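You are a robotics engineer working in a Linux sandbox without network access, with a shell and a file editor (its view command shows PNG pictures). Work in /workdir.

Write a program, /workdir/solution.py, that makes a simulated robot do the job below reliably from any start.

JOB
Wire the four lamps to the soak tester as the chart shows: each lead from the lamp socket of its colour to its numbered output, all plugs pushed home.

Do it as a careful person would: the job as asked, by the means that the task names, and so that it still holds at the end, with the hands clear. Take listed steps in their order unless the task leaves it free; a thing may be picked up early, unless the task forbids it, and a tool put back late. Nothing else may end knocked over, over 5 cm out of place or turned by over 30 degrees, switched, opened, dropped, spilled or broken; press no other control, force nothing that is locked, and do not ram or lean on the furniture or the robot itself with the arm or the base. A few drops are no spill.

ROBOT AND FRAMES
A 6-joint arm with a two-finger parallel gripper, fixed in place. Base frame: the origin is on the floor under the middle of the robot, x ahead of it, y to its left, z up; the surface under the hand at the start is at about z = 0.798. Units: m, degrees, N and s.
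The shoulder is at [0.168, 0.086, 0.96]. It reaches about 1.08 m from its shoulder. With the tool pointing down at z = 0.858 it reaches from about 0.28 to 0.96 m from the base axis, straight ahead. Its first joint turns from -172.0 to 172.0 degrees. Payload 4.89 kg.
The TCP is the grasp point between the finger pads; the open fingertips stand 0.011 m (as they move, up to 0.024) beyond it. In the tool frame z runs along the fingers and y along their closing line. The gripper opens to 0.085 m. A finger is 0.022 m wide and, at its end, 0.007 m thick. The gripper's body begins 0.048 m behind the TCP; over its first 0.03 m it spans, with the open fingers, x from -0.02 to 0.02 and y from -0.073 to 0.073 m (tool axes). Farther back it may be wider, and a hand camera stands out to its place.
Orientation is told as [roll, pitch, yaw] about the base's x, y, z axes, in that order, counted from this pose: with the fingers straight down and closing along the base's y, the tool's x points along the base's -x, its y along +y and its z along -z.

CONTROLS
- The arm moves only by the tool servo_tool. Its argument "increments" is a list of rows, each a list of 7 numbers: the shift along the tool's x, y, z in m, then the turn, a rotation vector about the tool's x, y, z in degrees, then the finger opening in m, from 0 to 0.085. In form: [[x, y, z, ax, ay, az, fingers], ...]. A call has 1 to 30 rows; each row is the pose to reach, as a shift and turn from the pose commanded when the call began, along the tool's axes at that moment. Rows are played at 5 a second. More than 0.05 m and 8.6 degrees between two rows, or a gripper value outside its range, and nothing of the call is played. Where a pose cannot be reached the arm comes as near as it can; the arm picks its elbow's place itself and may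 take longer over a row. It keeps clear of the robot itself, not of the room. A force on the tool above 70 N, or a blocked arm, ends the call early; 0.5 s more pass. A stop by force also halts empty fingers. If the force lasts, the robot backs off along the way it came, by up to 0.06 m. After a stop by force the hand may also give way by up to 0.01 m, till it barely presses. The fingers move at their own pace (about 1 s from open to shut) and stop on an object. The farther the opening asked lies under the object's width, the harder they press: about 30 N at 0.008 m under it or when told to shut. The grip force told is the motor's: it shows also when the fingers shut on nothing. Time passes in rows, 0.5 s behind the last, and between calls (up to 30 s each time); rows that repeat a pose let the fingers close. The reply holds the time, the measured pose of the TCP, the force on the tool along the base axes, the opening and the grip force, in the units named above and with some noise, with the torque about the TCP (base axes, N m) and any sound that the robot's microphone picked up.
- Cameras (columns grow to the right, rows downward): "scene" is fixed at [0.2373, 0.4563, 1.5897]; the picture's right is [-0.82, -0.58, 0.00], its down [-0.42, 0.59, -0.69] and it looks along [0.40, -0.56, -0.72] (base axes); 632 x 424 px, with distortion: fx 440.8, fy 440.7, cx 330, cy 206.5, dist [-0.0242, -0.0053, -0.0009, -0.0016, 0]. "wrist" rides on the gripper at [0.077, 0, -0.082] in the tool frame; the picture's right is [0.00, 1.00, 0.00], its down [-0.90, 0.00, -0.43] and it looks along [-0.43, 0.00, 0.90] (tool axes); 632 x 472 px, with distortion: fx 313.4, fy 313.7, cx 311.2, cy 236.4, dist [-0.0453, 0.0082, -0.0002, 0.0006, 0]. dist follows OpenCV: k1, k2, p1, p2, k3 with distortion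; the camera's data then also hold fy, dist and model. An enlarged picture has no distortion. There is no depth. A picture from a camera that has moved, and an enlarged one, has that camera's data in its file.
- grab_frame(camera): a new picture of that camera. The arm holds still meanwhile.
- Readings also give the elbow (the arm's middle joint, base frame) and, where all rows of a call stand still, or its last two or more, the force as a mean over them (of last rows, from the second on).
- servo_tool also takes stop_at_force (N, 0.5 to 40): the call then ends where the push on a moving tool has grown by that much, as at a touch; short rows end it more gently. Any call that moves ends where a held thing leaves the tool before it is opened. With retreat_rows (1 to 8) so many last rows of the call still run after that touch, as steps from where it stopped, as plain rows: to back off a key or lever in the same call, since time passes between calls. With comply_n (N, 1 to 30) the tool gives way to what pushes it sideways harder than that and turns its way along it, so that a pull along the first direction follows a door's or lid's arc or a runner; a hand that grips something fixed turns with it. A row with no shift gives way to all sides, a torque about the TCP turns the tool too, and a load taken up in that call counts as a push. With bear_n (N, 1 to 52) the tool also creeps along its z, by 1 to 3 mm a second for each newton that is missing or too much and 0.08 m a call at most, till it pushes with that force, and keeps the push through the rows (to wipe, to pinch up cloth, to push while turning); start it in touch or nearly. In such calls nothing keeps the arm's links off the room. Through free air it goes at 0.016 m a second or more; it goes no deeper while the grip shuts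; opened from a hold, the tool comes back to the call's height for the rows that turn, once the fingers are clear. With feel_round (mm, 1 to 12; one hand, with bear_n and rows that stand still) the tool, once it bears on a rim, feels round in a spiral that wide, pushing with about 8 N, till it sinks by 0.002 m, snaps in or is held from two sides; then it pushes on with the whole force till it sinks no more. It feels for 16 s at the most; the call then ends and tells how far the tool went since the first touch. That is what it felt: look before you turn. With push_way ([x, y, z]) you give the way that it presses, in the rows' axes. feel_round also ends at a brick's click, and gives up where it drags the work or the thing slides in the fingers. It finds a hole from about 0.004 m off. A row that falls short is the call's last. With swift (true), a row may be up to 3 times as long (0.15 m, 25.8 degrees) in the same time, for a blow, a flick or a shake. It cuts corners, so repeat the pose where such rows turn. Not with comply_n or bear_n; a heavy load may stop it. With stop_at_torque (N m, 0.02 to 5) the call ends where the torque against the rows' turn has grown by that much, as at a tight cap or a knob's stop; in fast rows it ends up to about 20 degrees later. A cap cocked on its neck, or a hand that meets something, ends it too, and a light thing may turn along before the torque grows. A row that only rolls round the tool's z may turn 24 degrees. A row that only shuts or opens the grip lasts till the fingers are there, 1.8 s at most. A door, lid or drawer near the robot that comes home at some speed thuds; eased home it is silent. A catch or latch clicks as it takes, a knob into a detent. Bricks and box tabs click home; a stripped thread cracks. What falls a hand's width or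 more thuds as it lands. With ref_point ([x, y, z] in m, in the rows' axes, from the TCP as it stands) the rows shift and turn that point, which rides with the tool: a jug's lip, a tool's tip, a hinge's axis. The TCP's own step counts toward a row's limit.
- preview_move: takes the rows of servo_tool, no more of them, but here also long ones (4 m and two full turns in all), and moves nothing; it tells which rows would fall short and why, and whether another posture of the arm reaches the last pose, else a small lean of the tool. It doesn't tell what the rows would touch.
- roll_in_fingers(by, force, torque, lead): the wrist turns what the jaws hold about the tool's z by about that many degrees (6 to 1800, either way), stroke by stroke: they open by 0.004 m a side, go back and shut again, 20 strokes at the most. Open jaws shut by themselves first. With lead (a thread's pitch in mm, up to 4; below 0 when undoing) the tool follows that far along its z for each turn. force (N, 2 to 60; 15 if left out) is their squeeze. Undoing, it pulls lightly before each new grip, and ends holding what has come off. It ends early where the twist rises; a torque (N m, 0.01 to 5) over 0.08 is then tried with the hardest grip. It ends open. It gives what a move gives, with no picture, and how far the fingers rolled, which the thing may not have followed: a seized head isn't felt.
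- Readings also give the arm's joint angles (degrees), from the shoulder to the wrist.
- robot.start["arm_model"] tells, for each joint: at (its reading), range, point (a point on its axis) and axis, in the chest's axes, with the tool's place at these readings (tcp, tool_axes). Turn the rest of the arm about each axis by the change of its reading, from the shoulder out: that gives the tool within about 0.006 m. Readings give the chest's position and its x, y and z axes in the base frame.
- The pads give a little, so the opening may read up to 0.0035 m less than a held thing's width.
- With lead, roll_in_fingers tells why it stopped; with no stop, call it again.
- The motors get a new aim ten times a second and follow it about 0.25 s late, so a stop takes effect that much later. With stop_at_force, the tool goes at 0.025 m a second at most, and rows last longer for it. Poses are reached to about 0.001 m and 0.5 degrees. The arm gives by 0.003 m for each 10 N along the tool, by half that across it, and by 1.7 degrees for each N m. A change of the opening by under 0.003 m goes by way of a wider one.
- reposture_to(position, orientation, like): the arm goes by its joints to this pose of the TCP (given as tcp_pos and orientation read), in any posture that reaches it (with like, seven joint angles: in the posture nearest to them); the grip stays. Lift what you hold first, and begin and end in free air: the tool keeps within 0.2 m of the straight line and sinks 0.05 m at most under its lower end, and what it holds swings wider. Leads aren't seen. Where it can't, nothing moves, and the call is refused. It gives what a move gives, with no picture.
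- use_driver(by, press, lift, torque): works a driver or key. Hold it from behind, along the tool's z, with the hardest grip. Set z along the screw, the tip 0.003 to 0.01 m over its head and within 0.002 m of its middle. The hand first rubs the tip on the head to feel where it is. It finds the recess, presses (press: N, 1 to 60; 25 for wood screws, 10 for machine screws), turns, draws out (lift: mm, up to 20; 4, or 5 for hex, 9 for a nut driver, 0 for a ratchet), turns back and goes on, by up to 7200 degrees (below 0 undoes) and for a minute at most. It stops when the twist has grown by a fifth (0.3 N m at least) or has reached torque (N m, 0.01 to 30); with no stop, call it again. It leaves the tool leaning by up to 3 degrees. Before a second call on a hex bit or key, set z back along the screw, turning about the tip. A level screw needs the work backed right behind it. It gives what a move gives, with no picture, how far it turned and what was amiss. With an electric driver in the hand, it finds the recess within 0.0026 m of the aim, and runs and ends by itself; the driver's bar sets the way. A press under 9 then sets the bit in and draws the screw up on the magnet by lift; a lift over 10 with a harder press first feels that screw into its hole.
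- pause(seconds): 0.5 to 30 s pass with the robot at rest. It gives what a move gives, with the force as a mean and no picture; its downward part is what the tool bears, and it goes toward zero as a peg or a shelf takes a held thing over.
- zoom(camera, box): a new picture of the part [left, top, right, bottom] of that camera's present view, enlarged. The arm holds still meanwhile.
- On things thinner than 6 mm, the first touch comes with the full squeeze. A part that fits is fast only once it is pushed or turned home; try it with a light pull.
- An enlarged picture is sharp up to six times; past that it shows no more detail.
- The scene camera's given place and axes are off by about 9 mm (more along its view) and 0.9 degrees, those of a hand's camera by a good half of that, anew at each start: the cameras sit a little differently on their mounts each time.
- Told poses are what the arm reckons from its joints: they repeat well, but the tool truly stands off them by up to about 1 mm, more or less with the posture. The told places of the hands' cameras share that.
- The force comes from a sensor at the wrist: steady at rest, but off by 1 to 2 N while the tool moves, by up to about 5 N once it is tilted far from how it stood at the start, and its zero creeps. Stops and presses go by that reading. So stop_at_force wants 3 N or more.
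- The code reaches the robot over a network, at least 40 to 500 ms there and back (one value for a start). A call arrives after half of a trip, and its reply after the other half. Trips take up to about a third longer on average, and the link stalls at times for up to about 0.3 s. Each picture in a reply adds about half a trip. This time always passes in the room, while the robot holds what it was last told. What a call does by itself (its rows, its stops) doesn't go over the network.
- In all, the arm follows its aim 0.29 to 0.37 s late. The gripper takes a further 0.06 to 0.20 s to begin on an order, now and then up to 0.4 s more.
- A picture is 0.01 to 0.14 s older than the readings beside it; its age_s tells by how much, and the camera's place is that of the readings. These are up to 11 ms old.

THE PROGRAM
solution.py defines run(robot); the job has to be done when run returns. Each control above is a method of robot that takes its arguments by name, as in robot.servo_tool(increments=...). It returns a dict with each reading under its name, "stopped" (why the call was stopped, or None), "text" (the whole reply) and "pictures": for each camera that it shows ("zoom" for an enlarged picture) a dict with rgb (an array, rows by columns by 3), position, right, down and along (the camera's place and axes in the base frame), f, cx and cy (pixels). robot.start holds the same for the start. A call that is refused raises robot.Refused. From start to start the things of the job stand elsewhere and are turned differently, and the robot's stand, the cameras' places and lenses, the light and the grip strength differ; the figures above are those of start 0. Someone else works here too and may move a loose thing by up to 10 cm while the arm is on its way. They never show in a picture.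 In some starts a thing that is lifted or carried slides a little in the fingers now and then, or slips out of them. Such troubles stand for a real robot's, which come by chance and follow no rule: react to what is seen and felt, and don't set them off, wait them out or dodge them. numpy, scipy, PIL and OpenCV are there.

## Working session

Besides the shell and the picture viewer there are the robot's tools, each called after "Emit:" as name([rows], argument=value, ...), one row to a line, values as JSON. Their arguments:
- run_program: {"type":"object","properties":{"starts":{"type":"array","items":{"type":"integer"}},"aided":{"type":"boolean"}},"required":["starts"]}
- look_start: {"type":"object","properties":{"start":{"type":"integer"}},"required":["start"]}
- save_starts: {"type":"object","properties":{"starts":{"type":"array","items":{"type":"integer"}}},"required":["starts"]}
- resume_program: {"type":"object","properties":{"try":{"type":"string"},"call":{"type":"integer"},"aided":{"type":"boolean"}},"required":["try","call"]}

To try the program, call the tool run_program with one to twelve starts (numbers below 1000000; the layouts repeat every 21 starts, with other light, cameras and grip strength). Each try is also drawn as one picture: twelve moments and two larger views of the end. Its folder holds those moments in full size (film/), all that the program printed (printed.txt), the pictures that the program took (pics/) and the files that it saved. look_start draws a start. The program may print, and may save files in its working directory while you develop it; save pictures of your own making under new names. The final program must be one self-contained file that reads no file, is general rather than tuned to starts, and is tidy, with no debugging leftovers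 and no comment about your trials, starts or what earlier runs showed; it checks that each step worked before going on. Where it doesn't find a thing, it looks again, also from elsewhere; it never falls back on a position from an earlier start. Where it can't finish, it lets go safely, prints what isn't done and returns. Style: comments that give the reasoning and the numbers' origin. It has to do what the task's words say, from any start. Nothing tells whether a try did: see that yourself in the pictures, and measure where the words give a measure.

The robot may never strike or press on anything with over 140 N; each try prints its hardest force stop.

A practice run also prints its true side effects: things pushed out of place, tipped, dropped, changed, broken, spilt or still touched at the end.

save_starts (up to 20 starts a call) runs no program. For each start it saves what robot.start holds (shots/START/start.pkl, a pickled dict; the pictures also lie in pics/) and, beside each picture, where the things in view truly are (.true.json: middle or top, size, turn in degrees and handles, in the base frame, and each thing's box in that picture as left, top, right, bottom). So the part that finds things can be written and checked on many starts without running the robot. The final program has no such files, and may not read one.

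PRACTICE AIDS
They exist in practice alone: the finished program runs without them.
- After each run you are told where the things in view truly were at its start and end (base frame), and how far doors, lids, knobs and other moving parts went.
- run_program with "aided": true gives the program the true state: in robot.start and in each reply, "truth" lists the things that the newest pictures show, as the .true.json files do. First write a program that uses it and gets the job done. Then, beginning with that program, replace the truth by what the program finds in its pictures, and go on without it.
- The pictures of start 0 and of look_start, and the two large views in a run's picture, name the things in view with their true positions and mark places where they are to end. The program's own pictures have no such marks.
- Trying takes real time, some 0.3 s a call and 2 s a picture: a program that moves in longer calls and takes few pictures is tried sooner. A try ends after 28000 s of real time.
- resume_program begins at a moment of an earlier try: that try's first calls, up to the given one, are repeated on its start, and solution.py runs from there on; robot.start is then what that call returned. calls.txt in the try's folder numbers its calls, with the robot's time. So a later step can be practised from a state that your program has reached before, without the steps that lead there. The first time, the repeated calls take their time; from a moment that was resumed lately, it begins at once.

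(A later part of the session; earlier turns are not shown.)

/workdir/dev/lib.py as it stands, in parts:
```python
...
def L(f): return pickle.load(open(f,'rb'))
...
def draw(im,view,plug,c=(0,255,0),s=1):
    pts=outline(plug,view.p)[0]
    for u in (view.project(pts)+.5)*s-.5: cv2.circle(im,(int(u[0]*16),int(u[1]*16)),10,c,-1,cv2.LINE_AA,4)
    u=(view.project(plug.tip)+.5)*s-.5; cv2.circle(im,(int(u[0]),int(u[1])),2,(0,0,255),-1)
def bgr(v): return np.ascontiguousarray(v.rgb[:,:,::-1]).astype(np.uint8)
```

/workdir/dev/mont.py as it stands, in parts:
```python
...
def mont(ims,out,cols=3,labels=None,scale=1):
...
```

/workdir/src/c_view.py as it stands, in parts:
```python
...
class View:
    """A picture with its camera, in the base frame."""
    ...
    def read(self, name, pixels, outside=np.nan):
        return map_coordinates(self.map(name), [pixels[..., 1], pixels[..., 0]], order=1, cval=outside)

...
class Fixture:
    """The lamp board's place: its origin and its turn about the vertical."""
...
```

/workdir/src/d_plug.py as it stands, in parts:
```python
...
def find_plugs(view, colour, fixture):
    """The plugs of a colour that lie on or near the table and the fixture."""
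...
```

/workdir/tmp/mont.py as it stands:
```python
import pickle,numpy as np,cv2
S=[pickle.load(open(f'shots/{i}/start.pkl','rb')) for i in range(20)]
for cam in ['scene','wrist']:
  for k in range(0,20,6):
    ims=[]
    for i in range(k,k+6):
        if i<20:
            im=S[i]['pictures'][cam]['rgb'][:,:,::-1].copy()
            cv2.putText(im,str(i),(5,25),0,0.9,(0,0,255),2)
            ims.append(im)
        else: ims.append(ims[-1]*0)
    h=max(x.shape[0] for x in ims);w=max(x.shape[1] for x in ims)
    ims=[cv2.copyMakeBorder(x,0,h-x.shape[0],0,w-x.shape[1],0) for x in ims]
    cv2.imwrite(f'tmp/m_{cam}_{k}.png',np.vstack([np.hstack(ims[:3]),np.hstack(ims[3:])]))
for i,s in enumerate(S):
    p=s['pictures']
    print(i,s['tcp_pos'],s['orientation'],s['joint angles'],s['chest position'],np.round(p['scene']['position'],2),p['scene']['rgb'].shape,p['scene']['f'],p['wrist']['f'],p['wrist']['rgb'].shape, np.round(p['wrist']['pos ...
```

```bash
cd /workdir && cat src/c_view.py src/d_plug.py
```

```text
# ---------------------------------------------------------------- pictures

class View:
    """A picture with its camera, in the base frame."""

    def __init__(self, picture, mount_error=np.zeros(6)):
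        self.rgb = np.asarray(picture["rgb"], np.float32)
        self.told_p = np.array(picture["position"], float)
        self.told_r = Rotation.from_matrix(
            np.c_[picture["right"], picture["down"], picture["along"]]).as_matrix()
        self.f = np.array([picture["f"], picture.get("fy") or picture["f"]], float)
        self.centre = np.array([picture["cx"], picture["cy"]], float)
        self.dist = np.array(picture.get("dist", np.zeros(5)), float)
        self.size = np.array(self.rgb.shape[1::-1])
        self.maps = {}
        self.correct(mount_error)

    def correct(self, mount_error):
        """Apply the camera's shift (m) and turn (degrees) on its mount."""
        self.p = self.told_p + self.told_r @ mount_error[:3]
        self.r = self.told_r @ turn(mount_error[3:])

    def project(self, points):
        local = (np.asarray(points) - self.p) @ self.r
        # Points behind or far beside the camera are kept outside the picture.
        x, y = np.moveaxis(np.clip(local[..., :2] / np.maximum(local[..., 2:], 1e-6), -1.8, 1.8), -1, 0)
        k1, k2, p1, p2, k3 = self.dist
        r2 = x * x + y * y
        gain = 1 + r2 * (k1 + r2 * (k2 + r2 * k3))
        return self.centre + self.f * np.stack([x * gain + 2 * p1 * x * y + p2 * (r2 + 2 * x * x),
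                                                y * gain + p1 * (r2 + 2 * y * y) + 2 * p2 * x * y], -1)

    def rays(self, pixels):
        flat = (np.asarray(pixels, float).reshape(-1, 1, 2) - self.centre) / self.f
        flat = cv2.undistortPoints(flat, np.eye(3), self.dist).reshape(-1, 2)
        return unit(np.c_[flat, np.ones(len(flat))]) @ self.r.T

    def scale(self, point):
        """Pixels per metre at a point."""
        return self.f[0] / max((point - self.p) @ self.r[:, 2], 1e-3)

    def shows(self, points, border=3):
        pixels = self.project(points)
        return np.all((pixels > border) & (pixels < self.size - border), axis=-1)

    def map(self, name):
        """'grey' is the brightness.  'orange' and 'blue' tell how pure that colour
        is, whatever the light: about 0.45 on the leads, under 0.2 on the bench."""
        if name not in self.maps:
            red, green, blue = np.moveaxis(cv2.GaussianBlur(self.rgb, (0, 0), 0.6), -1, 0)
            total = red + green + blue
            if name == "grey":
                self.maps[name] = total / 3
            elif name == "orange":  # the second term rules out the clamps' red
                self.maps[name] = np.minimum(red - blue, 5 * (green - blue)) / (total + 25)
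            else:
                self.maps[name] = (blue - red) / (total + 25)
        return self.maps[name]

    def mask(self, colour):
        return (self.map(colour) > PURE[colour]).astype(np.uint8)

    def read(self, name, pixels, outside=np.nan):
        return map_coordinates(self.map(name), [pixels[..., 1], pixels[..., 0]], order=1, cval=outside)

    def sample(self, name, points, outside=np.nan):
        return self.read(name, self.project(points), outside)


PURE = {"orange": 0.27, "blue": 0.22}  # about half-way between a lead and its background
COLOURS = ("orange", "blue")  # of the lamp sockets, alternating from lamp A on


def falling_edge(profiles, offsets):
    """Where each profile falls most steeply, and by how much it falls there."""
    slope = -gaussian_filter1d(profiles, 2.0, axis=-1, order=1, mode="nearest")
    index = np.arange(slope.shape[-1])
    near = np.abs(index - slope.argmax(-1)[..., None]) <= 6
    weight = np.clip(slope - 0.5 * slope.max(-1, keepdims=True), 0, None) * near
    return (weight * offsets).sum(-1) / (weight.sum(-1) + 1e-12), (slope * near).sum(-1)


# ---------------------------------------------------------------- the fixture

class Fixture:
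    """The lamp board's place: its origin and its turn about the vertical."""

    def __init__(self, pose):
        self.pose = np.array(pose, float)  # x, y, z, degrees
        self.r = turn(UP * self.pose[3])
        self.x, self.y = self.r[:, 0], self.r[:, 1]
        self.sockets = self.at(SOCKETS)

    def at(self, local):
        return self.pose[:3] + np.asarray(local, float) @ self.r.T

    def local(self, points):
        return (np.asarray(points) - self.pose[:3]) @ self.r

    def heading(self, degrees):
        return self.r @ turn(UP * degrees)[:, 0]

    def height(self, points):
        """Height of the table or fixture under the points."""
        x, y, _ = np.moveaxis(self.local(points)[..., None, :], -1, 0)
        over = (x > SOLIDS[:, 0]) & (x < SOLIDS[:, 1]) & (y > SOLIDS[:, 2]) & (y < SOLIDS[:, 3])
        return self.pose[2] + np.where(over, SOLIDS[:, 4], TABLE_Z).max(-1)

    def distance(self, points):
        """Distance of the points from table and fixture, below 0 inside."""
        x, y, z = np.moveaxis(self.local(points)[..., None, :], -1, 0)
        out = np.stack([np.maximum(SOLIDS[:, 0] - x, x - SOLIDS[:, 1]),
                        np.maximum(SOLIDS[:, 2] - y, y - SOLIDS[:, 3]), z - SOLIDS[:, 4]])
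        return (np.linalg.norm(np.maximum(out, 0), axis=0) + np.minimum(out.max(0), 0)).min(-1)

    def resting_place(self, origin, ray, radius):
        """Where on a ray a round thing of this radius would lie."""
        far = (self.pose[2] + TABLE_Z + radius - origin[2]) / min(ray[2], -0.2)
        points = origin + np.linspace(0.3, 1, 150)[:, None] * far * ray
        down = points[:, 2] - radius <= self.height(points)
        return points[down.argmax() if down.any() else -1]


CIRCLE = np.array([[np.cos(a), np.sin(a), 0] for a in np.arange(48) * np.pi / 24])


def ring_profile(view, index, points):
    """A reading that is high on socket ring `index` and about 0.4 lower round it."""
    if index < 8:
        return view.sample(COLOURS[index % 2], points)
    return -0.4 * np.log(view.sample("grey", points) + 10)


def find_ring(view, index, guess, search):
    """The centre of a socket's ring near the guess and in the plane of the guess,
    or None.  A third of the ring may be hidden."""
    radius = RING_R[index]
    grid = np.linspace(-search, search, 2 * int(search / 0.0015) + 3)
    tries = guess + np.array([[x, y, 0] for x in grid for y in grid])
    step = (ring_profile(view, index, tries[:, None] + CIRCLE[::2] * (radius - 0.002))
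            - ring_profile(view, index, tries[:, None] + CIRCLE[::2] * (radius + 0.002)))
    centre = tries[np.clip(np.nan_to_num(step), -0.2, 0.2).mean(1).argmax()]
    offsets = np.linspace(-0.0025, 0.0025, 31)
    for _ in range(2):
        profiles = ring_profile(view, index, centre + CIRCLE[:, None] * (radius + offsets)[:, None])
        edge, fall = falling_edge(np.nan_to_num(profiles), offsets)
        good = (fall > 0.08) & np.isfinite(profiles).all(1)
        design = np.c_[CIRCLE[:, :2], np.ones(len(CIRCLE))]
        for limit in (0.0015, 0.0008, 0.0005):
            if good.sum() < 30:
                return None
            fit = np.linalg.lstsq(design[good], edge[good], rcond=None)[0]
            good &= np.abs(edge - design @ fit) < limit
        centre = centre + [fit[0], fit[1], 0]
    return centre if good.sum() >= 30 and abs(fit[2]) < 0.0012 else None


def find_fixture(view, height):
    """Look for the row of eight coloured rings in a picture.  Gives the fixture
    and how many rings agree.  `height` needs to be right to about 5 cm only."""
    spots = []
    for colour in COLOURS:
        count, _, stats, centres = cv2.connectedComponentsWithStats(view.mask(colour))
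        rays = view.rays(centres)
        places = view.p + rays * ((height - view.p[2]) / np.minimum(rays[:, 2:], -0.1))
        slant = np.abs(rays[:, 2]) / (rays @ view.r[:, 2])
        area = stats[:, 4] / np.array([view.scale(p) for p in places]) ** 2 / slant
        squat = stats[:, 4] > 0.35 * stats[:, 2] * stats[:, 3]
        # A ring's face measures 5.3 square centimetres.
        spots.append(places[(area > 2.5e-4) & (area < 11e-4) & squat & (np.arange(count) > 0)])
    best = (0, 0.0, None)
    for orange in spots[0]:
        for blue in spots[1]:
            gap = np.linalg.norm(orange - blue)
            if not 0.8 * PITCH < gap < 1.2 * PITCH:
                continue
            for first, second in [(i, i + s) for i in (0, 2, 4, 6) for s in (1, -1) if i + s >= 0]:
                columns, places = [first, second], [orange, blue]
                for column in sorted(set(range(8)) - {first, second}, key=lambda c: abs(c - first)):
                    slope, start = np.polyfit(columns, places, 1)
                    miss = np.linalg.norm(spots[column % 2] - start - slope * column, axis=1)
                    if miss.min() < 0.011:
                        columns.append(column)
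                        places.append(spots[column % 2][miss.argmin()])
                if len(columns) < max(4, best[0]):
                    continue
                # The pitch as it appears tells the true height of the row.
                slope, start = np.polyfit(columns, places, 1)
                origin = view.p + (start + 3.5 * slope - view.p) * PITCH / np.linalg.norm(slope)
                fixture = Fixture([*origin, np.degrees(np.arctan2(slope[0], -slope[1]))])
                # The pale tester, not the dark board, must lie 8 cm behind the row.
                between = np.array([[x, y + 0.03, 0.0048] for x in (0.075, 0.085) for y in COLUMN_Y[1:]])
                pale = np.mean(view.sample("grey", fixture.at(between), 0.0)
                               - view.sample("grey", fixture.at(between * [0.45, 1, 0]), 0.0))
                if (len(columns), pale) > best[:2] and pale > 15:
                    best = (len(columns), pale, fixture)
    return best[2], best[0]


def calibrate(views, fixture, mount_error):
    """Fit the fixture's place and the hand camera's mounting error to the socket
    rings in pictures from several sides.  Also gives the misfit in pixels."""
    fit = None
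    for search in (0.012, 0.003):
        seen = []
        for view in views:
            view.correct(mount_error)
            rings = [(i, find_ring(view, i, fixture.sockets[i], search)) for i in range(16)]
            rings = [(i, view.project(ring)) for i, ring in rings if ring is not None]
            if len(rings) >= 4:
                seen.append((view, [i for i, _ in rings], np.array([pixel for _, pixel in rings])))
        if len(seen) < min(3, len(views)):
            raise Trouble("too few socket rings in view")

        def misfit(x):
            sockets = Fixture(x[:4]).sockets
            parts = [0.2 * x[4:] / [0.005, 0.005, 0.005, 0.6, 0.6, 0.6]]  # the stated mounting errors
            for view, which, pixels in seen:
                view.correct(x[4:])
                parts.append((view.project(sockets[which]) - pixels).ravel())
            return np.concatenate(parts)

        fit = least_squares(misfit, np.r_[fixture.pose, mount_error], loss="soft_l1", f_scale=0.4,
                            x_scale=[1e-3] * 3 + [0.2] + [1e-3] * 3 + [0.2] * 3)
        fixture, mount_error = Fixture(fit.x[:4]), fit.x[4:]
    for view in views:
        view.correct(mount_error)
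    return fixture, mount_error, float(np.median(np.abs(fit.fun[6:])))


# ---------------------------------------------------------------- plugs in pictures

class Plug:
    """A plug's centre and the direction of its pin; `support` is the share of
    its outline that a picture confirmed."""

    def __init__(self, centre, pin, support=0.0):
        self.centre, self.pin, self.support = np.array(centre, float), unit(pin), support

    def along(self, distance):
        return self.centre + self.pin * distance

    @property
    def tip(self):
        return self.along(PLUG_HALF + PIN)

    def seen_from(self, p, r):
        """The plug in the axes of a frame."""
        return Plug(r.T @ (self.centre - p), r.T @ self.pin, self.support)

    def placed(self, p, r):
        return Plug(p + r @ self.centre, r @ self.pin, self.support)


def outline(plug, eye):
    """Points on the outline of the plug's coloured part as seen from the eye, a
    direction along the outline and one out of it at each, and the part they are on."""
    sight = eye - plug.centre
    axial = sight @ plug.pin
    near = unit(sight - axial * plug.pin)
    side = np.cross(plug.pin, near)
    graze = np.arccos(min(0.9, PLUG_R / (sight @ near)))
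    points, tangents, outward, parts = [], [], [], []
    for part, sign in enumerate((-1, 1)):
        out = near * np.cos(graze) + sign * side * np.sin(graze)
        for s in np.linspace(-0.85, 0.85, 16) * PLUG_HALF:
            points.append(plug.along(s) + PLUG_R * out)
            tangents.append(plug.pin), outward.append(out), parts.append(part)
    # At an end that faces the eye the far rim is the outline, less what the pin or
    # sleeve hides; at the other end it is the near rim.
    for part, sign, hidden in ((2, 1, 0.0036), (3, -1, 0.0054)):
        facing = sign * axial > PLUG_HALF
        for lateral in np.linspace(-0.88, 0.88, 14):
            if not facing or abs(lateral) * PLUG_R > hidden:
                depth = np.sqrt(1 - lateral ** 2) * (-1 if facing else 1)
                points.append(plug.along(sign * PLUG_HALF) + PLUG_R * (near * depth + side * lateral))
                tangents.append(side * depth - near * lateral)
                outward.append(sign * plug.pin + 0.3 * (near * depth + side * lateral))
                parts.append(part)
    return np.array(points), np.array(tangents), np.array(outward), np.array(parts)


def fit_plug(views, colour, plug, reach=0.003, slack=(0.006, 12.0)):
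    """Move a guess of the plug until its outline lies on the colour's edges in the
    pictures.  `reach` is how far edges are sought; `slack` (m, degrees) is the doubt
    in the guess, which holds what the pictures cannot tell."""
    first = plug
    sideways = unit(np.cross(plug.pin, np.eye(3)[np.abs(plug.pin).argmin()]))
    tilts = np.array([sideways, np.cross(plug.pin, sideways)])
    x, support = np.zeros(5), 0.0
    for span in np.geomspace(reach, 0.0007, 6):
        plug = Plug(first.centre + x[:3], first.pin + x[3:] @ tilts)
        design, errors, found, scatter = [], [], [], []
        for view in views:
            points, tangents, outward, parts = outline(plug, view.p)
            pixels, scale = view.project(points), view.scale(plug.centre)
            normals = unit(view.project(points + 1e-4 * tangents) - pixels)[:, ::-1] * [1, -1]
            normals *= np.sign(((view.project(points + 1e-4 * outward) - pixels) * normals).sum(1))[:, None]
            offsets = np.linspace(-1, 1, 31) * max(span * scale, 3.0)
            profiles = view.read(colour, pixels[:, None] + normals[:, None] * offsets[:, None])
            edge, fall = falling_edge(np.nan_to_num(profiles), offsets)
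            good = (fall > 0.1) & np.isfinite(profiles).all(1) & (profiles[:, :16].max(1) > PURE[colour])
            lever = (points - plug.centre) @ plug.pin
            moves = [np.tile(axis, (len(points), 1)) for axis in np.eye(3)] + [np.outer(lever, t) for t in tilts]
            rates = np.array([((view.project(points + 1e-4 * m) - pixels) * normals).sum(1) / 1e-4 for m in moves]).T
            noise = 0.5 + 6e-5 * scale  # pixels: the grain, and the plug's rounded edges
            design.append(rates[good] / noise), errors.append(edge[good] / noise)
            scatter.append(np.full(good.sum(), max(1.0, 0.3 * span * scale / noise)))
            close = good & (np.abs(edge) < 2 * noise)
            found.append([close[parts == part].mean() for part in range(4)])
        design, errors, scatter = np.vstack(design), np.concatenate(errors), np.concatenate(scatter)
        prior = np.diag(1 / np.array([slack[0]] * 3 + [np.radians(slack[1])] * 2))
        step = np.zeros(5)
        for _ in range(4):
            weight = 1 / np.sqrt(1 + ((errors - design @ step) / scatter) ** 2) / scatter
            step = np.linalg.lstsq(np.vstack([design * weight[:, None], prior]),
                                   np.r_[errors * weight, -prior @ x], rcond=None)[0]
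        x = x + step
        support = float(np.mean(found))
    return Plug(first.centre + x[:3], first.pin + x[3:] @ tilts, support)


def likeness(view, colour, centres, pins):
    """How much the picture looks like a plug at each centre and pin direction:
    colour on the body and none beside it, a dark sleeve, then the cord.  1 is best."""
    side = unit(np.cross(pins, view.p - centres) + 1e-9)

    def spots(places):
        s, t = np.array(places).T[:, None, :, None] * 1e-3
        return centres[:, None] + pins[:, None] * s + side[:, None] * t

    def coloured(places):
        return np.clip(view.sample(colour, spots(places), 0.0) / PURE[colour] * 2 - 1.5, 0, 1)

    body = [(s, t) for s in (-10, -5, 0, 5, 10) for t in (-5.5, 0, 5.5)]
    beside = [(s, t) for s in (-9, 0, 9) for t in (-10, 10)] + [(19, -5), (19, 5), (20, 0)]
    sleeve = [(-19, 0), (-21, 0)]
    dark = view.sample("grey", spots(sleeve), 255.0).mean(1) / (view.sample("grey", spots(body), 0.0).mean(1) + 1)
    cord = coloured([(-28, t) for t in (-3, -1.5, 0, 1.5, 3)]).max(1)
    return (0.6 * coloured(body).mean(1) - 0.5 * coloured(beside).mean(1) - 0.15 * coloured(sleeve).mean(1)
            + 0.3 * np.clip((0.8 - dark) / 0.3, 0, 1) + 0.1 * cord)


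PIN_TRIES = np.array([[np.cos(a) * np.cos(dip), np.sin(a) * np.cos(dip), -np.sin(dip)]
                      for dip, count in ((0, 36), (0.5, 24), (1.0, 16), (1.4, 6), (-0.5, 16))
                      for a in np.arange(count) * 2 * np.pi / count])


def thick_spots(view, colour):
    """The middles of coloured patches thicker than a cord, and their half-widths."""
    depth = cv2.distanceTransform(view.mask(colour), cv2.DIST_L2, cv2.DIST_MASK_PRECISE)
    peaks = (depth >= cv2.dilate(depth, np.ones((7, 7))) - 0.5) & (depth >= 3.0)
    count, labels, _, centres = cv2.connectedComponentsWithStats(peaks.astype(np.uint8))
    return [(centres[i], float(depth[labels == i].max())) for i in range(1, count)]


def plug_at(view, colour, guesses):
    """The plug that best explains the picture near one of the guessed centres, or None."""
    centres = np.repeat(guesses, len(PIN_TRIES), axis=0)
    pins = np.tile(PIN_TRIES, (len(guesses), 1))
    pin = pins[(likeness(view, colour, centres, pins) - 0.06 * np.abs(pins[:, 2])).argmax()]
    centres = np.array([c + pin * s for c in guesses for s in np.linspace(-0.006, 0.006, 7)])
    centres, pins = np.repeat(centres, len(PIN_TRIES), axis=0), np.tile(PIN_TRIES, (len(centres), 1))
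    scores = likeness(view, colour, centres, pins) - 0.06 * np.abs(pins[:, 2])
    if scores.max() < 0.5:
        return None
    plug = fit_plug([view], colour, Plug(centres[scores.argmax()], pins[scores.argmax()]))
    alike = likeness(view, colour, plug.centre[None], plug.pin[None])[0]
    return plug if plug.support > 0.5 and alike > 0.62 else None


def find_plugs(view, colour, fixture):
    """The plugs of a colour that lie on or near the table and the fixture."""
    plugs = []
    for pixel, half_width in sorted(thick_spots(view, colour), key=lambda spot: -spot[1]):
        ray = view.rays(pixel)[0]
        rest = fixture.resting_place(view.p, ray, PLUG_R)
        ratio = half_width / (PLUG_R * view.scale(rest))
        if not 0.68 < ratio < 1.6 or any(np.linalg.norm(np.cross(p.centre - view.p, ray)) < 0.012 for p in plugs):
            continue
        # One that looks too large for that place is nearer, held up by its cord.
        guesses = [rest] + [view.p + (rest - view.p) / ratio] * int(ratio > 1.15)
        plug = plug_at(view, colour, np.array(guesses))
        if plug is not None:
            plugs.append(plug)
    return plugs
```

```bash
cd /workdir && cat dev/lib.py dev/mont.py dev/e6.py
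```

```text
import pickle,time,json,glob,sys,os
for f in sorted(glob.glob('/workdir/src/*.py')): exec(compile(open(f).read(),f,'exec'))
np.set_printoptions(precision=4,suppress=True,linewidth=170)
sys.path.insert(0,'/workdir/dev')
from mont import mont
def L(f): return pickle.load(open(f,'rb'))
def LP(f):
    P=json.load(open(f[:-4]+'.json')); P['rgb']=cv2.imread(f[:-4]+'.png')[:,:,::-1]; return P
def draw(im,view,plug,c=(0,255,0),s=1):
    pts=outline(plug,view.p)[0]
    for u in (view.project(pts)+.5)*s-.5: cv2.circle(im,(int(u[0]*16),int(u[1]*16)),10,c,-1,cv2.LINE_AA,4)
    u=(view.project(plug.tip)+.5)*s-.5; cv2.circle(im,(int(u[0]),int(u[1])),2,(0,0,255),-1)
def bgr(v): return np.ascontiguousarray(v.rgb[:,:,::-1]).astype(np.uint8)
import sys,cv2,numpy as np,pickle
def load(f):
    if f.endswith('.pkl'): return pickle.load(open(f,'rb'))['rgb'][:,:,::-1].copy()
    return cv2.imread(f)
def mont(ims,out,cols=3,labels=None,scale=1):
    if labels:
        for im,l in zip(ims,labels): cv2.putText(im,l,(5,20),0,0.6,(0,0,255),2)
    h=max(x.shape[0] for x in ims);w=max(x.shape[1] for x in ims)
    ims=[cv2.copyMakeBorder(x,0,h-x.shape[0],0,w-x.shape[1],0) for x in ims]
    while len(ims)%cols: ims.append(ims[0]*0)
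    M=np.vstack([np.hstack(ims[i:i+cols]) for i in range(0,len(ims),cols)])
    if scale!=1: M=cv2.resize(M,None,fx=scale,fy=scale,interpolation=cv2.INTER_AREA)
    cv2.imwrite(out,M)
if __name__=='__main__':
    cols=int(sys.argv[1]); sc=float(sys.argv[2]); fs=sys.argv[3:]
    mont([load(f) for f in fs],'/workdir/tmp/m.png',cols,[f.split('/')[-1][:-4] for f in fs],sc)

import pickle
np.set_printoptions(precision=4, suppress=True, linewidth=160)
def dirv(a): return np.array([np.cos(np.radians(a)),np.sin(np.radians(a)),0])
def pickR(p,th):
    t=np.radians(th); z=p*np.cos(t)-UP*np.sin(t); x=p*np.sin(t)+UP*np.cos(t); return np.c_[x,np.cross(z,x),z]
def insR(h,th):
    t=np.radians(th); z=h*np.sin(t)-UP*np.cos(t); x=-UP*np.sin(t)-h*np.cos(t); return np.c_[x,np.cross(z,x),z]
def proj(P,X):
    X=X-P['position']; return np.array([P['f']*(X@P['right'])/(X@P['along'])+P['cx'],P['f']*(X@P['down'])/(X@P['along'])+P['cy']])
def plugs(r): return [(t['name'][0],np.array(t['centre']),t['yaw'],t['tilt']) for t in (r.get('truth') or []) if 'plug' in t['name']]
def run(robot):
    a=Arm(robot); S=robot.start['pictures']['scene']; O=np.array([0.5943,-0.2591,0.7954]); n=[0]
    def save(r,cam,name,**kw):
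        P=dict(r['pictures'][cam],truth=r.get('truth'),p=a.p,r=a.r,**kw); n[0]+=1; pickle.dump(P,open(f'p{n[0]:02d}_{name}.pkl','wb')); return P
    def pic(name): return save(robot.grab_frame(camera='wrist'),'wrist',name)
    def zoom(cam,uv,half,name,**kw):
        h=472 if cam=='wrist' else 424; hv=half*h/632; u=np.clip(uv[0],half,632-half); v=np.clip(uv[1],hv,h-hv)
        return save(robot.zoom(camera=cam,box=[int(x) for x in (u-half,v-hv,u+half,v+hv)]),'zoom',name,**kw)
    def wz(X,half,name,**kw):
        t=a.r.T@(X-a.p)-[0.077,0,-0.082]; d=t@[-.43,0,.903]
        return zoom('wrist',[311+313*t[1]/d,236+313*(t@[-.903,0,-.43])/d],half,name,**kw)
    def snap(X,half,name):
        P=zoom('scene',proj(S,X),half,name); print(n[0],name,[(p[1]-O,p[2],p[3]) for p in plugs(P) if p[1][2]>0.76 and (p[3]>10 or p[1][2]>.83)])
    def go(p,R): a.move(a.swing(np.array(p,float),R))
    th=42
    def pick(c,p,zt):
        R=pickR(p,th); corner=c+p*-0.0047; corner[2]=zt+0.0007
        tcp=corner-R@[-0.011,0,TIP_Z]
        a.opening=0.03
        go(tcp-R[:,2]*0.03+[0,0,0.05],R); a.move([(tcp-R[:,2]*0.04,R)],rest=1); wz(c,90,'pre',c=c,pin=p)
        a.move([(tcp,R)],step=0.012,rest=1); print('down',a.p-tcp,a.force)
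        a.grip(0.0); print('grip',a.width,a.force)
        return a.r.T@(c-a.p), a.r.T@p
    def insert(T,Ri,ct,pt,pull=False):
        tip=ct+pt*0.023
        a.move([(T+[0,0,0.02],Ri)],tip,step=0.015,rest=1)
        wz(a.p+a.r@(ct+pt*.012),75,'hand',ct=ct,pt=pt,T=T)
        e=T-(a.p+a.r@tip); a.shift(e*[1,1,0]-[0,0,0.016]); f0=a.force
        rep=lambda s: print(s,(a.p+a.r@tip-T)*1000,a.force-f0,a.stopped,a.width)
        rep('over')
        ok=a.play(a.rows([(a.aim_p-[0,0,0.009],a.aim_r)],step=0.004)+[(a.aim_p-[0,0,0.009],a.aim_r)]*2); rep('in1')
        ok=a.play(a.rows([(a.aim_p-[0,0,0.016],a.aim_r)],step=0.003),stop_at_force=16); rep('in2')
        if pull:
            for d in (-.003,-.003,.006,.001,.001,.001,.001,.001,.001,.001):
                a.play([(a.aim_p+[0,0,d],a.aim_r)]*3); rep(f'pull{d}')
            ok=a.play(a.rows([(a.aim_p-[0,0,0.022],a.aim_r)],step=0.003),stop_at_force=20); rep('in3')
        a.grip(0.03)
        b=a.aim_p-a.aim_r[:,2]*0.045; a.move([(b,a.aim_r),(b+[0,0,0.12],a.aim_r)],step=0.03)
    col=lambda k: 0.21-0.06*(k-1)
    for c,ang,k,j,strip in [([0.426,-0.644],180,8,7,-0.155),([0.806,-0.644],0,7,6,-0.085),([0.458,-0.551],180,6,8,-0.035),([0.394,0.115],180,5,4,0.035),([0.388,0.059],180,4,5,0.085)]:
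        go([min(c[0]+.04,.66),c[1]*.95,1.0],TOOL_DOWN); P=pic('find')
        q=min(plugs(P),key=lambda p:np.linalg.norm(p[1][:2]-c)); print('==== lead',k,q); p=dirv(q[2]-90); p*=np.sign(p@dirv(ang))
        ct,pt=pick(np.r_[q[1][:2],0.7468],p,0.7393)
        T=O+SOCKETS[7+k]; L=O+[-0.16,strip,0.011]; u=level(T-L); ax=np.cross(UP,u)
        Ri=insR(dirv(-68),th); tl=lambda t: turn(-ax*t)@Ri
        c0=a.p+a.r@ct
        a.move([(c0-p*.03+[0,0,0.08],a.aim_r),(c0-p*.14+[0,0,0.2],a.aim_r)],ct,step=0.035)
        side=np.array([0,0.035,0]); top=L+u*0.045+side+[0,0,0.29]
        mid=c0-p*.14+[0,0,0.34]; mid[:2]+=0.3*(top-mid)[:2]
        a.move([(mid,a.aim_r)],ct,step=0.035)
        a.move(a.swing(top-tl(35)@ct,tl(35)),step=0.035,rest=5); pic('hang'); snap(top-[0,0,0.13],90,'hang')
        a.move([(L+u*0.05+side+[0,0,0.245],tl(35)),(L+u*0.13+side+[0,0,0.19],tl(35)),(T+[0,0,0.11]-u*0.02,tl(20)),(T+[0,0,0.06],tl(0))],ct,step=0.02)
        insert(T,Ri,ct,pt,k==8)
        go(L+[0.12,0,0.19],TOOL_DOWN); P=pic('loose')
        q=[p for p in plugs(P) if p[1][2]>0.79 and p[3]>30]; print('loose',[(x[1]-O,x[2:]) for x in q],'aim',L-O)
        if not q: return
        c=q[0][1]; p=dirv(q[0][2]-90); p*=-np.sign(p[0])
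        ct,pt=pick(c,p,0.8065)
        T=O+SOCKETS[j-1]; Ri=insR(dirv(0),th)
        a.move([(c+[0.02,0,0.05],a.aim_r),(T+[-0.04,0,0.09],Ri),(T+[0,0,0.06],Ri)],ct,step=0.03)
        insert(T,Ri,ct,pt)
        go(T+[0.04,0.0,0.2],turn([0,10,0])@TOOL_DOWN); pic('done')
        go([.5,.1,1.05],TOOL_DOWN); snap(T+[0.04,0,0.03],55,'done')
```

View /workdir/start0/pics/000_scene.png

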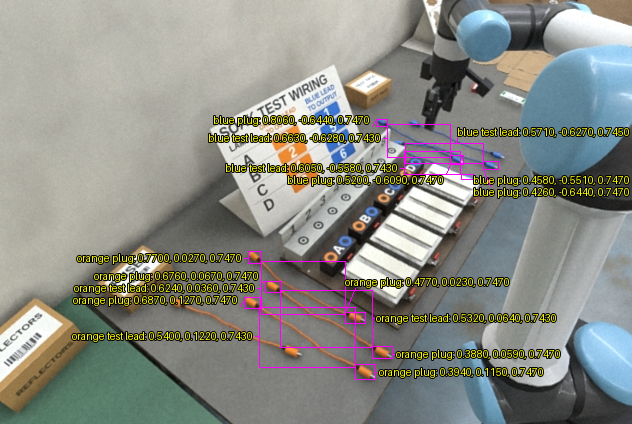

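```bash
cd /workdir && ls runs/008_start0 runs/006_start0 runs/005_start0 runs/004_start0 runs/003_start0 shots/0 shots/0/* && cat runs/008_start0/printed.txt | head -50; python3 dev/mont.py 3 1 $(for i in 1 2 3 4 5 6 7 8 9; do ls shots/$i/pics/*scene*.png; done)
```

```text
shots/0/start.pkl

runs/003_start0:
calls.txt
film
film.png
p01_scene.pkl
p02_top.pkl
p03_topzoom.pkl
p04_top2.pkl
p05_sock.pkl
p06_sock2.pkl
p07_scene.pkl
p08_hand.pkl
p09_plug.pkl
p10_plugz.pkl
p11_side.pkl
p12_hand2.pkl
pics
printed.txt
solution.py

runs/004_start0:
calls.txt
film
film.png
p01_cal.pkl
p02_cal.pkl
p03_cal.pkl
p04_cal.pkl
p05_cal.pkl
p06_cal.pkl
p07_cal.pkl
p08_cal.pkl
p09_cal.pkl
p10_w.pkl
p11_w.pkl
p12_w.pkl
p13_scene.pkl
p14_hand.pkl
p15_hand.pkl
pics
printed.txt
solution.py

runs/005_start0:
calls.txt
film
film.png
p01_pre.pkl
p02_grip.pkl
p03_s.pkl
p04_s.pkl
p05_s.pkl
p06_held.pkl
p07_heldz.pkl
p08_s.pkl
p09_s.pkl
p10_s.pkl
p11_s.pkl
p12_s.pkl
p13_over.pkl
p14_overz.pkl
p15_inz.pkl
p16_after.pkl
p17_s.pkl
p18_end.pkl
pics
printed.txt
solution.py

runs/006_start0:
calls.txt
film
film.png
p01_hang.pkl
p02_hang.pkl
p03_lay1.pkl
p04_lay2.pkl
p05_lay3.pkl
p06_over.pkl
p07_loose.pkl
p08_loose.pkl
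p09_pick2.pkl
p10_turn2.pkl
p11_over.pkl
p12_done.pkl
p13_done.pkl
p14_hang.pkl
p15_hang.pkl
p16_lay1.pkl
p17_lay2.pkl
p18_lay3.pkl
p19_over.pkl
p20_loose.pkl
p21_loose.pkl
p22_pick2.pkl
p23_turn2.pkl
p24_over.pkl
p25_done.pkl
p26_done.pkl
pics
printed.txt
solution.py

runs/008_start0:
calls.txt
film
film.png
p01_find.pkl
p02_pre.pkl
pics
printed.txt
solution.py

shots/0:
pics
start.pkl

shots/0/pics:
000_scene.json
000_scene.png
000_scene.true.json
000_wrist.json
000_wrist.png
000_wrist.true.json
==== lead 8 ('b', array([ 0.458, -0.551,  0.747]), -93.0, 90)
down [-0.0009  0.0001  0.0001] [ 3.5 -3.2  3.7]
grip 0.015 [ 2.55 -2.76  3.25]
Traceback (most recent call last):
  File "solution.py", line 327, in run
    a.move([(c0-p*.03+[0,0,0.08],a.aim_r),(c0-p*.14+[0,0,0.2],a.aim_r)],ct,step=0.035)
    ~~~~~~^^^^^^^^^^^^^^^^^^^^^^^^^^^^^^^^^^^^^^^^^^^^^^^^^^^^^^^^^^^^^^^^^^^^^^^^^^^^
  File "solution.py", line 243, in move
    raise Trouble(f"a move ended early: {self.stopped}")
<run_path>.Trouble: a move ended early: out of reach
```

View /workdir/tmp/m.png

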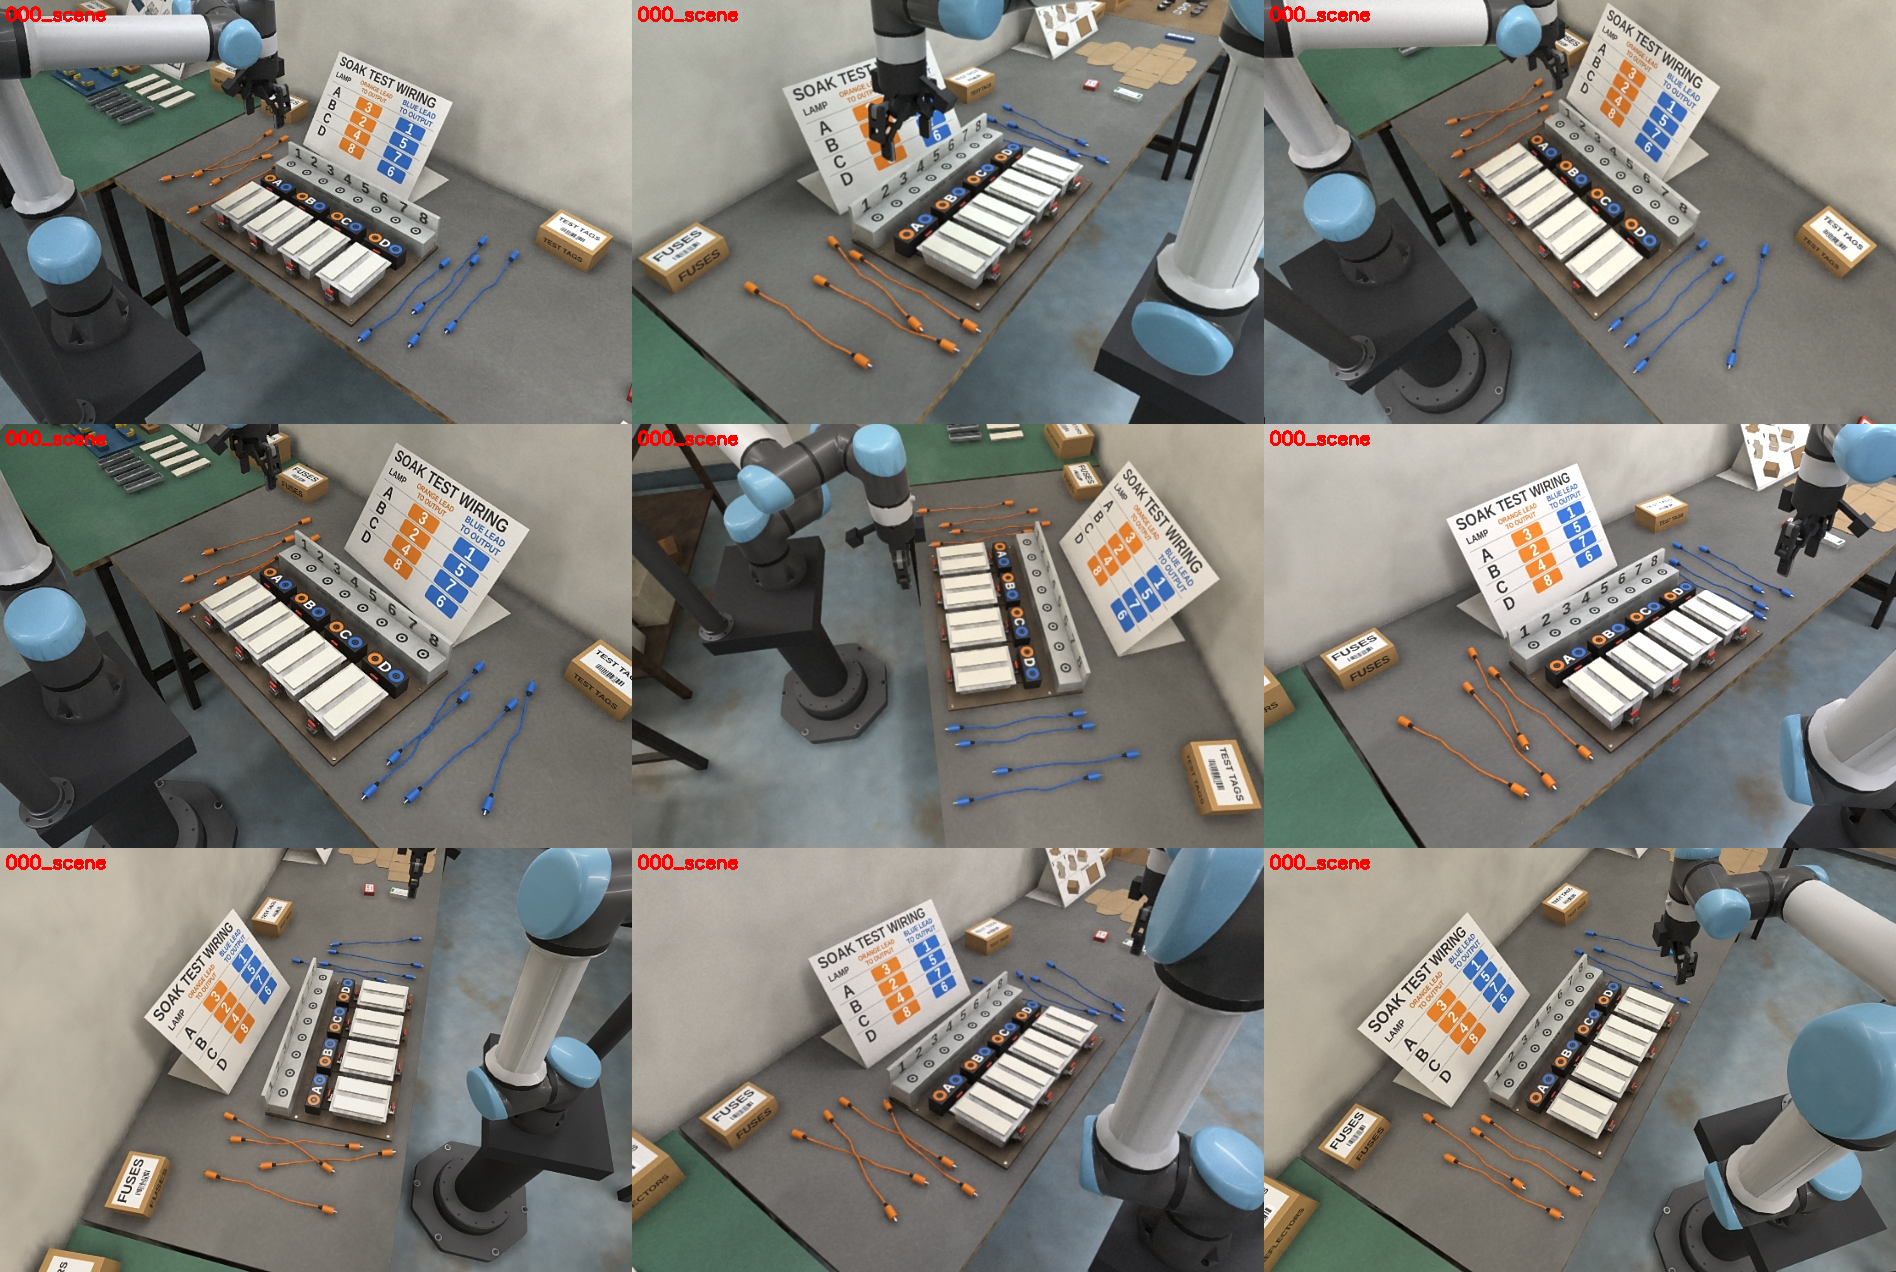

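```bash
cd /workdir && cat > tmp/t1.py <<'EOF'
exec(open('dev/lib.py').read())
fx=Fixture([0.5943,-0.2590,0.7954,0.03]); me=np.array([0.0002,0.0027,-0.003,0.38,-0.67,-0.73])
ims=[];labs=[]
for f in ['003_start0/p02_top','003_start0/p04_top2','003_start0/p09_plug','003_start0/p10_plugz','006_start0/p07_loose','006_start0/p20_loose','008_start0/p01_find','008_start0/p02_pre','004_start0/p10_w']:
    P=L(f'runs/{f}.pkl'); v=View(P,me); im=bgr(v); t=time.time()
    for col in COLOURS:
        for p in find_plugs(v,col,fx):
            draw(im,v,p); 
            tr=[np.array(x['centre']) for x in (P.get('truth') or []) if 'plug' in x['name']]
            e=min(tr,key=lambda c:np.linalg.norm(c-p.centre))-p.centre if tr else None
            print(f,col,p.centre,p.pin,round(p.support,2),e)
    print('t',time.time()-t)
    ims.append(im);labs.append(f)
mont(ims,'tmp/m.png',3,labs)
EOF
python3 tmp/t1.py
```

```text
003_start0/p02_top orange [0.5406 0.1598 0.7558] [-0.9888 -0.1431 -0.0422] 0.96 [ 0.1464 -0.0328 -0.0088]
003_start0/p02_top orange [0.3891 0.0552 0.7554] [-0.9966 -0.0293 -0.0769] 0.96 [-0.0011  0.0038 -0.0084]
003_start0/p02_top orange [0.3947 0.1106 0.7548] [-0.9932  0.0637 -0.0977] 0.96 [-0.0007  0.0044 -0.0078]
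003_start0/p02_top orange [0.6731 0.0604 0.7582] [ 0.9312 -0.2016  0.3037] 1.0 [ 0.0029  0.0066 -0.0112]
003_start0/p02_top orange [0.6847 0.1216 0.7562] [ 0.9395 -0.2047  0.2745] 1.0 [ 0.0023  0.0054 -0.0092]
003_start0/p02_top orange [0.479  0.0174 0.7588] [-0.9322 -0.3047  0.1951] 1.0 [-0.002   0.0056 -0.0118]
003_start0/p02_top blue [ 0.7048 -0.5725  0.7514] [0.876  0.481  0.0373] 0.84 [ 0.0462  0.0085 -0.0044]
003_start0/p02_top blue [ 0.427  -0.6993  0.7496] [-0.9183 -0.2842 -0.2755] 1.0 [ 0.093   0.0903 -0.0026]
003_start0/p02_top blue [ 0.4265 -0.6406  0.7495] [-0.9261 -0.2717 -0.2616] 1.0 [ 0.0315  0.0896 -0.0025]
003_start0/p02_top blue [ 0.5205 -0.6093  0.7463] [-0.9765 -0.0634 -0.2058] 1.0 [-0.0005  0.0003  0.0007]
003_start0/p02_top blue [ 0.7142 -0.7002  0.748 ] [ 0.9537 -0.2061 -0.2191] 1.0 [ 0.0918  0.0562 -0.001 ]
003_start0/p02_top blue [ 0.4577 -0.5499  0.7472] [-0.9321 -0.1649 -0.3225] 1.0 [ 0.0003 -0.0011 -0.0002]
t 0.1998295783996582
003_start0/p04_top2 blue [ 0.4568 -0.5517  0.7454] [-0.9578 -0.1814 -0.2229] 1.0 [0.0012 0.0007 0.0016]
t 0.05745577812194824
003_start0/p09_plug orange [0.5367 0.1608 0.7532] [-0.9486 -0.2991  0.1029] 1.0 [ 0.0043  0.0052 -0.0062]
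003_start0/p09_plug orange [0.476  0.0236 0.7522] [-0.9536 -0.194   0.2301] 0.95 [ 0.001  -0.0006 -0.0052]
003_start0/p09_plug orange [0.6693 0.0656 0.7521] [ 0.9947  0.0591 -0.0839] 0.97 [ 0.0067  0.0014 -0.0051]
t 0.07006144523620605
003_start0/p10_plugz orange [0.4768 0.0245 0.7471] [-0.977  -0.1968  0.0825] 0.95 [ 0.0002 -0.0015 -0.0001]
t 0.02555084228515625
006_start0/p07_loose orange [0.3879 0.0536 0.756 ] [-0.9978 -0.0648 -0.0163] 0.76 [ 0.0001  0.0054 -0.009 ]
006_start0/p07_loose orange [ 0.4488 -0.1822  0.8001] [-0.9893 -0.1408 -0.0373] 0.95 [-0.0008 -0.0028  0.0139]
006_start0/p07_loose orange [0.4756 0.0181 0.7568] [-0.9749 -0.0211 -0.2216] 0.95 [ 0.0014  0.0049 -0.0098]
006_start0/p07_loose orange [0.6722 0.0633 0.7534] [ 0.9667  0.1768 -0.1851] 1.0 [ 0.0038  0.0037 -0.0064]
006_start0/p07_loose orange [0.8216 0.2255 0.7494] [ 0.9474  0.3078 -0.0874] 1.0 [-0.0516 -0.1985 -0.0024]
006_start0/p07_loose orange [ 0.6822 -0.2289  0.8068] [-0.9902  0.0219  0.1382] 0.77 [-0.0072 -0.0011  0.0062]
006_start0/p07_loose blue [ 0.4584 -0.5551  0.7422] [-0.9998  0.01    0.0171] 0.79 [-0.0004  0.0041  0.0048]
006_start0/p07_loose blue [ 0.7069 -0.5762  0.7464] [ 0.9559  0.2582 -0.1402] 1.0 [0.0441 0.0122 0.0006]
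006_start0/p07_loose blue [ 0.8074 -0.6442  0.7465] [ 0.9685 -0.2219 -0.1125] 1.0 [-0.0014  0.0002  0.0005]
t 0.2831704616546631
006_start0/p20_loose orange [ 0.5079 -0.2682  0.8346] [-0.2336 -0.3665 -0.9006] 0.63 [ 0.0091  0.0082 -0.0256]
006_start0/p20_loose orange [ 0.6793 -0.2265  0.8084] [-0.8771 -0.4322  0.2095] 0.81 [-0.0043 -0.0035  0.0046]
006_start0/p20_loose blue [ 0.4259 -0.6404  0.7498] [-0.9991 -0.0112  0.0408] 0.92 [ 0.0321  0.0894 -0.0028]
006_start0/p20_loose blue [ 0.4582 -0.5514  0.7447] [-0.9988  0.0448 -0.0178] 0.93 [-0.0002  0.0004  0.0023]
006_start0/p20_loose blue [ 0.5206 -0.6106  0.7448] [-0.9559 -0.1064 -0.2738] 0.93 [-0.0006  0.0016  0.0022]
006_start0/p20_loose blue [ 0.7143 -0.701   0.7474] [ 0.9757 -0.1591 -0.1508] 1.0 [ 0.0917  0.057  -0.0004]
006_start0/p20_loose blue [ 0.7073 -0.5756  0.7466] [ 0.9482  0.2277 -0.2216] 0.86 [0.0437 0.0116 0.0004]
006_start0/p20_loose blue [ 0.7498 -0.5622  0.7493] [ 0.9702 -0.1737 -0.1691] 1.0 [ 0.0012 -0.0018 -0.0023]
006_start0/p20_loose blue [ 0.8064 -0.6435  0.7471] [ 0.9782 -0.1862 -0.0914] 1.0 [-0.0004 -0.0005 -0.0001]
t 0.2185347080230713
008_start0/p01_find blue [ 0.4261 -0.7012  0.7492] [-0.9937 -0.0212 -0.1098] 1.0 [ 0.0939  0.0922 -0.0022]
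008_start0/p01_find blue [ 0.4257 -0.6424  0.749 ] [-0.9661 -0.0568 -0.252 ] 0.86 [ 0.0323  0.0914 -0.002 ]
008_start0/p01_find blue [ 0.458  -0.5493  0.7469] [-0.9685  0.0953 -0.2299] 0.96 [ 0.     -0.0017  0.0001]
008_start0/p01_find blue [ 0.5214 -0.6085  0.7441] [-0.9206  0.1258 -0.3696] 0.89 [-0.0014 -0.0005  0.0029]
008_start0/p01_find blue [ 0.7062 -0.573   0.7524] [0.5206 0.5761 0.6302] 0.66 [ 0.0448  0.009  -0.0054]
008_start0/p01_find blue [ 0.7152 -0.7011  0.7476] [ 0.9903 -0.0365 -0.1337] 1.0 [ 0.0908  0.0571 -0.0006]
008_start0/p01_find blue [ 0.7532 -0.5634  0.7472] [ 0.9889 -0.0508 -0.1394] 1.0 [-0.0022 -0.0006 -0.0002]
008_start0/p01_find blue [ 0.8083 -0.6434  0.7466] [ 0.9899 -0.0997 -0.1009] 0.94 [-0.0023 -0.0006  0.0004]
t 0.11450672149658203
008_start0/p02_pre blue [ 0.4573 -0.5495  0.7462] [-0.9948  0.0491 -0.089 ] 0.92 [ 0.0007 -0.0015  0.0008]
t 0.01918196678161621
004_start0/p10_w orange [0.388  0.0614 0.7569] [-0.9049 -0.1133 -0.4103] 0.89 None
004_start0/p10_w orange [0.3958 0.1151 0.7635] [-0.9987 -0.048   0.0194] 0.73 None
004_start0/p10_w orange [0.4746 0.0275 0.7609] [-0.9799 -0.1986 -0.0203] 0.93 None
004_start0/p10_w orange [0.5366 0.1642 0.7578] [-0.9609 -0.2211  0.1668] 1.0 None
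004_start0/p10_w orange [0.6679 0.0683 0.7575] [ 0.9855 -0.0215 -0.1685] 0.92 None
004_start0/p10_w orange [0.6798 0.1269 0.7565] [ 0.9852  0.0407 -0.1665] 1.0 None
t 0.12998628616333008
```

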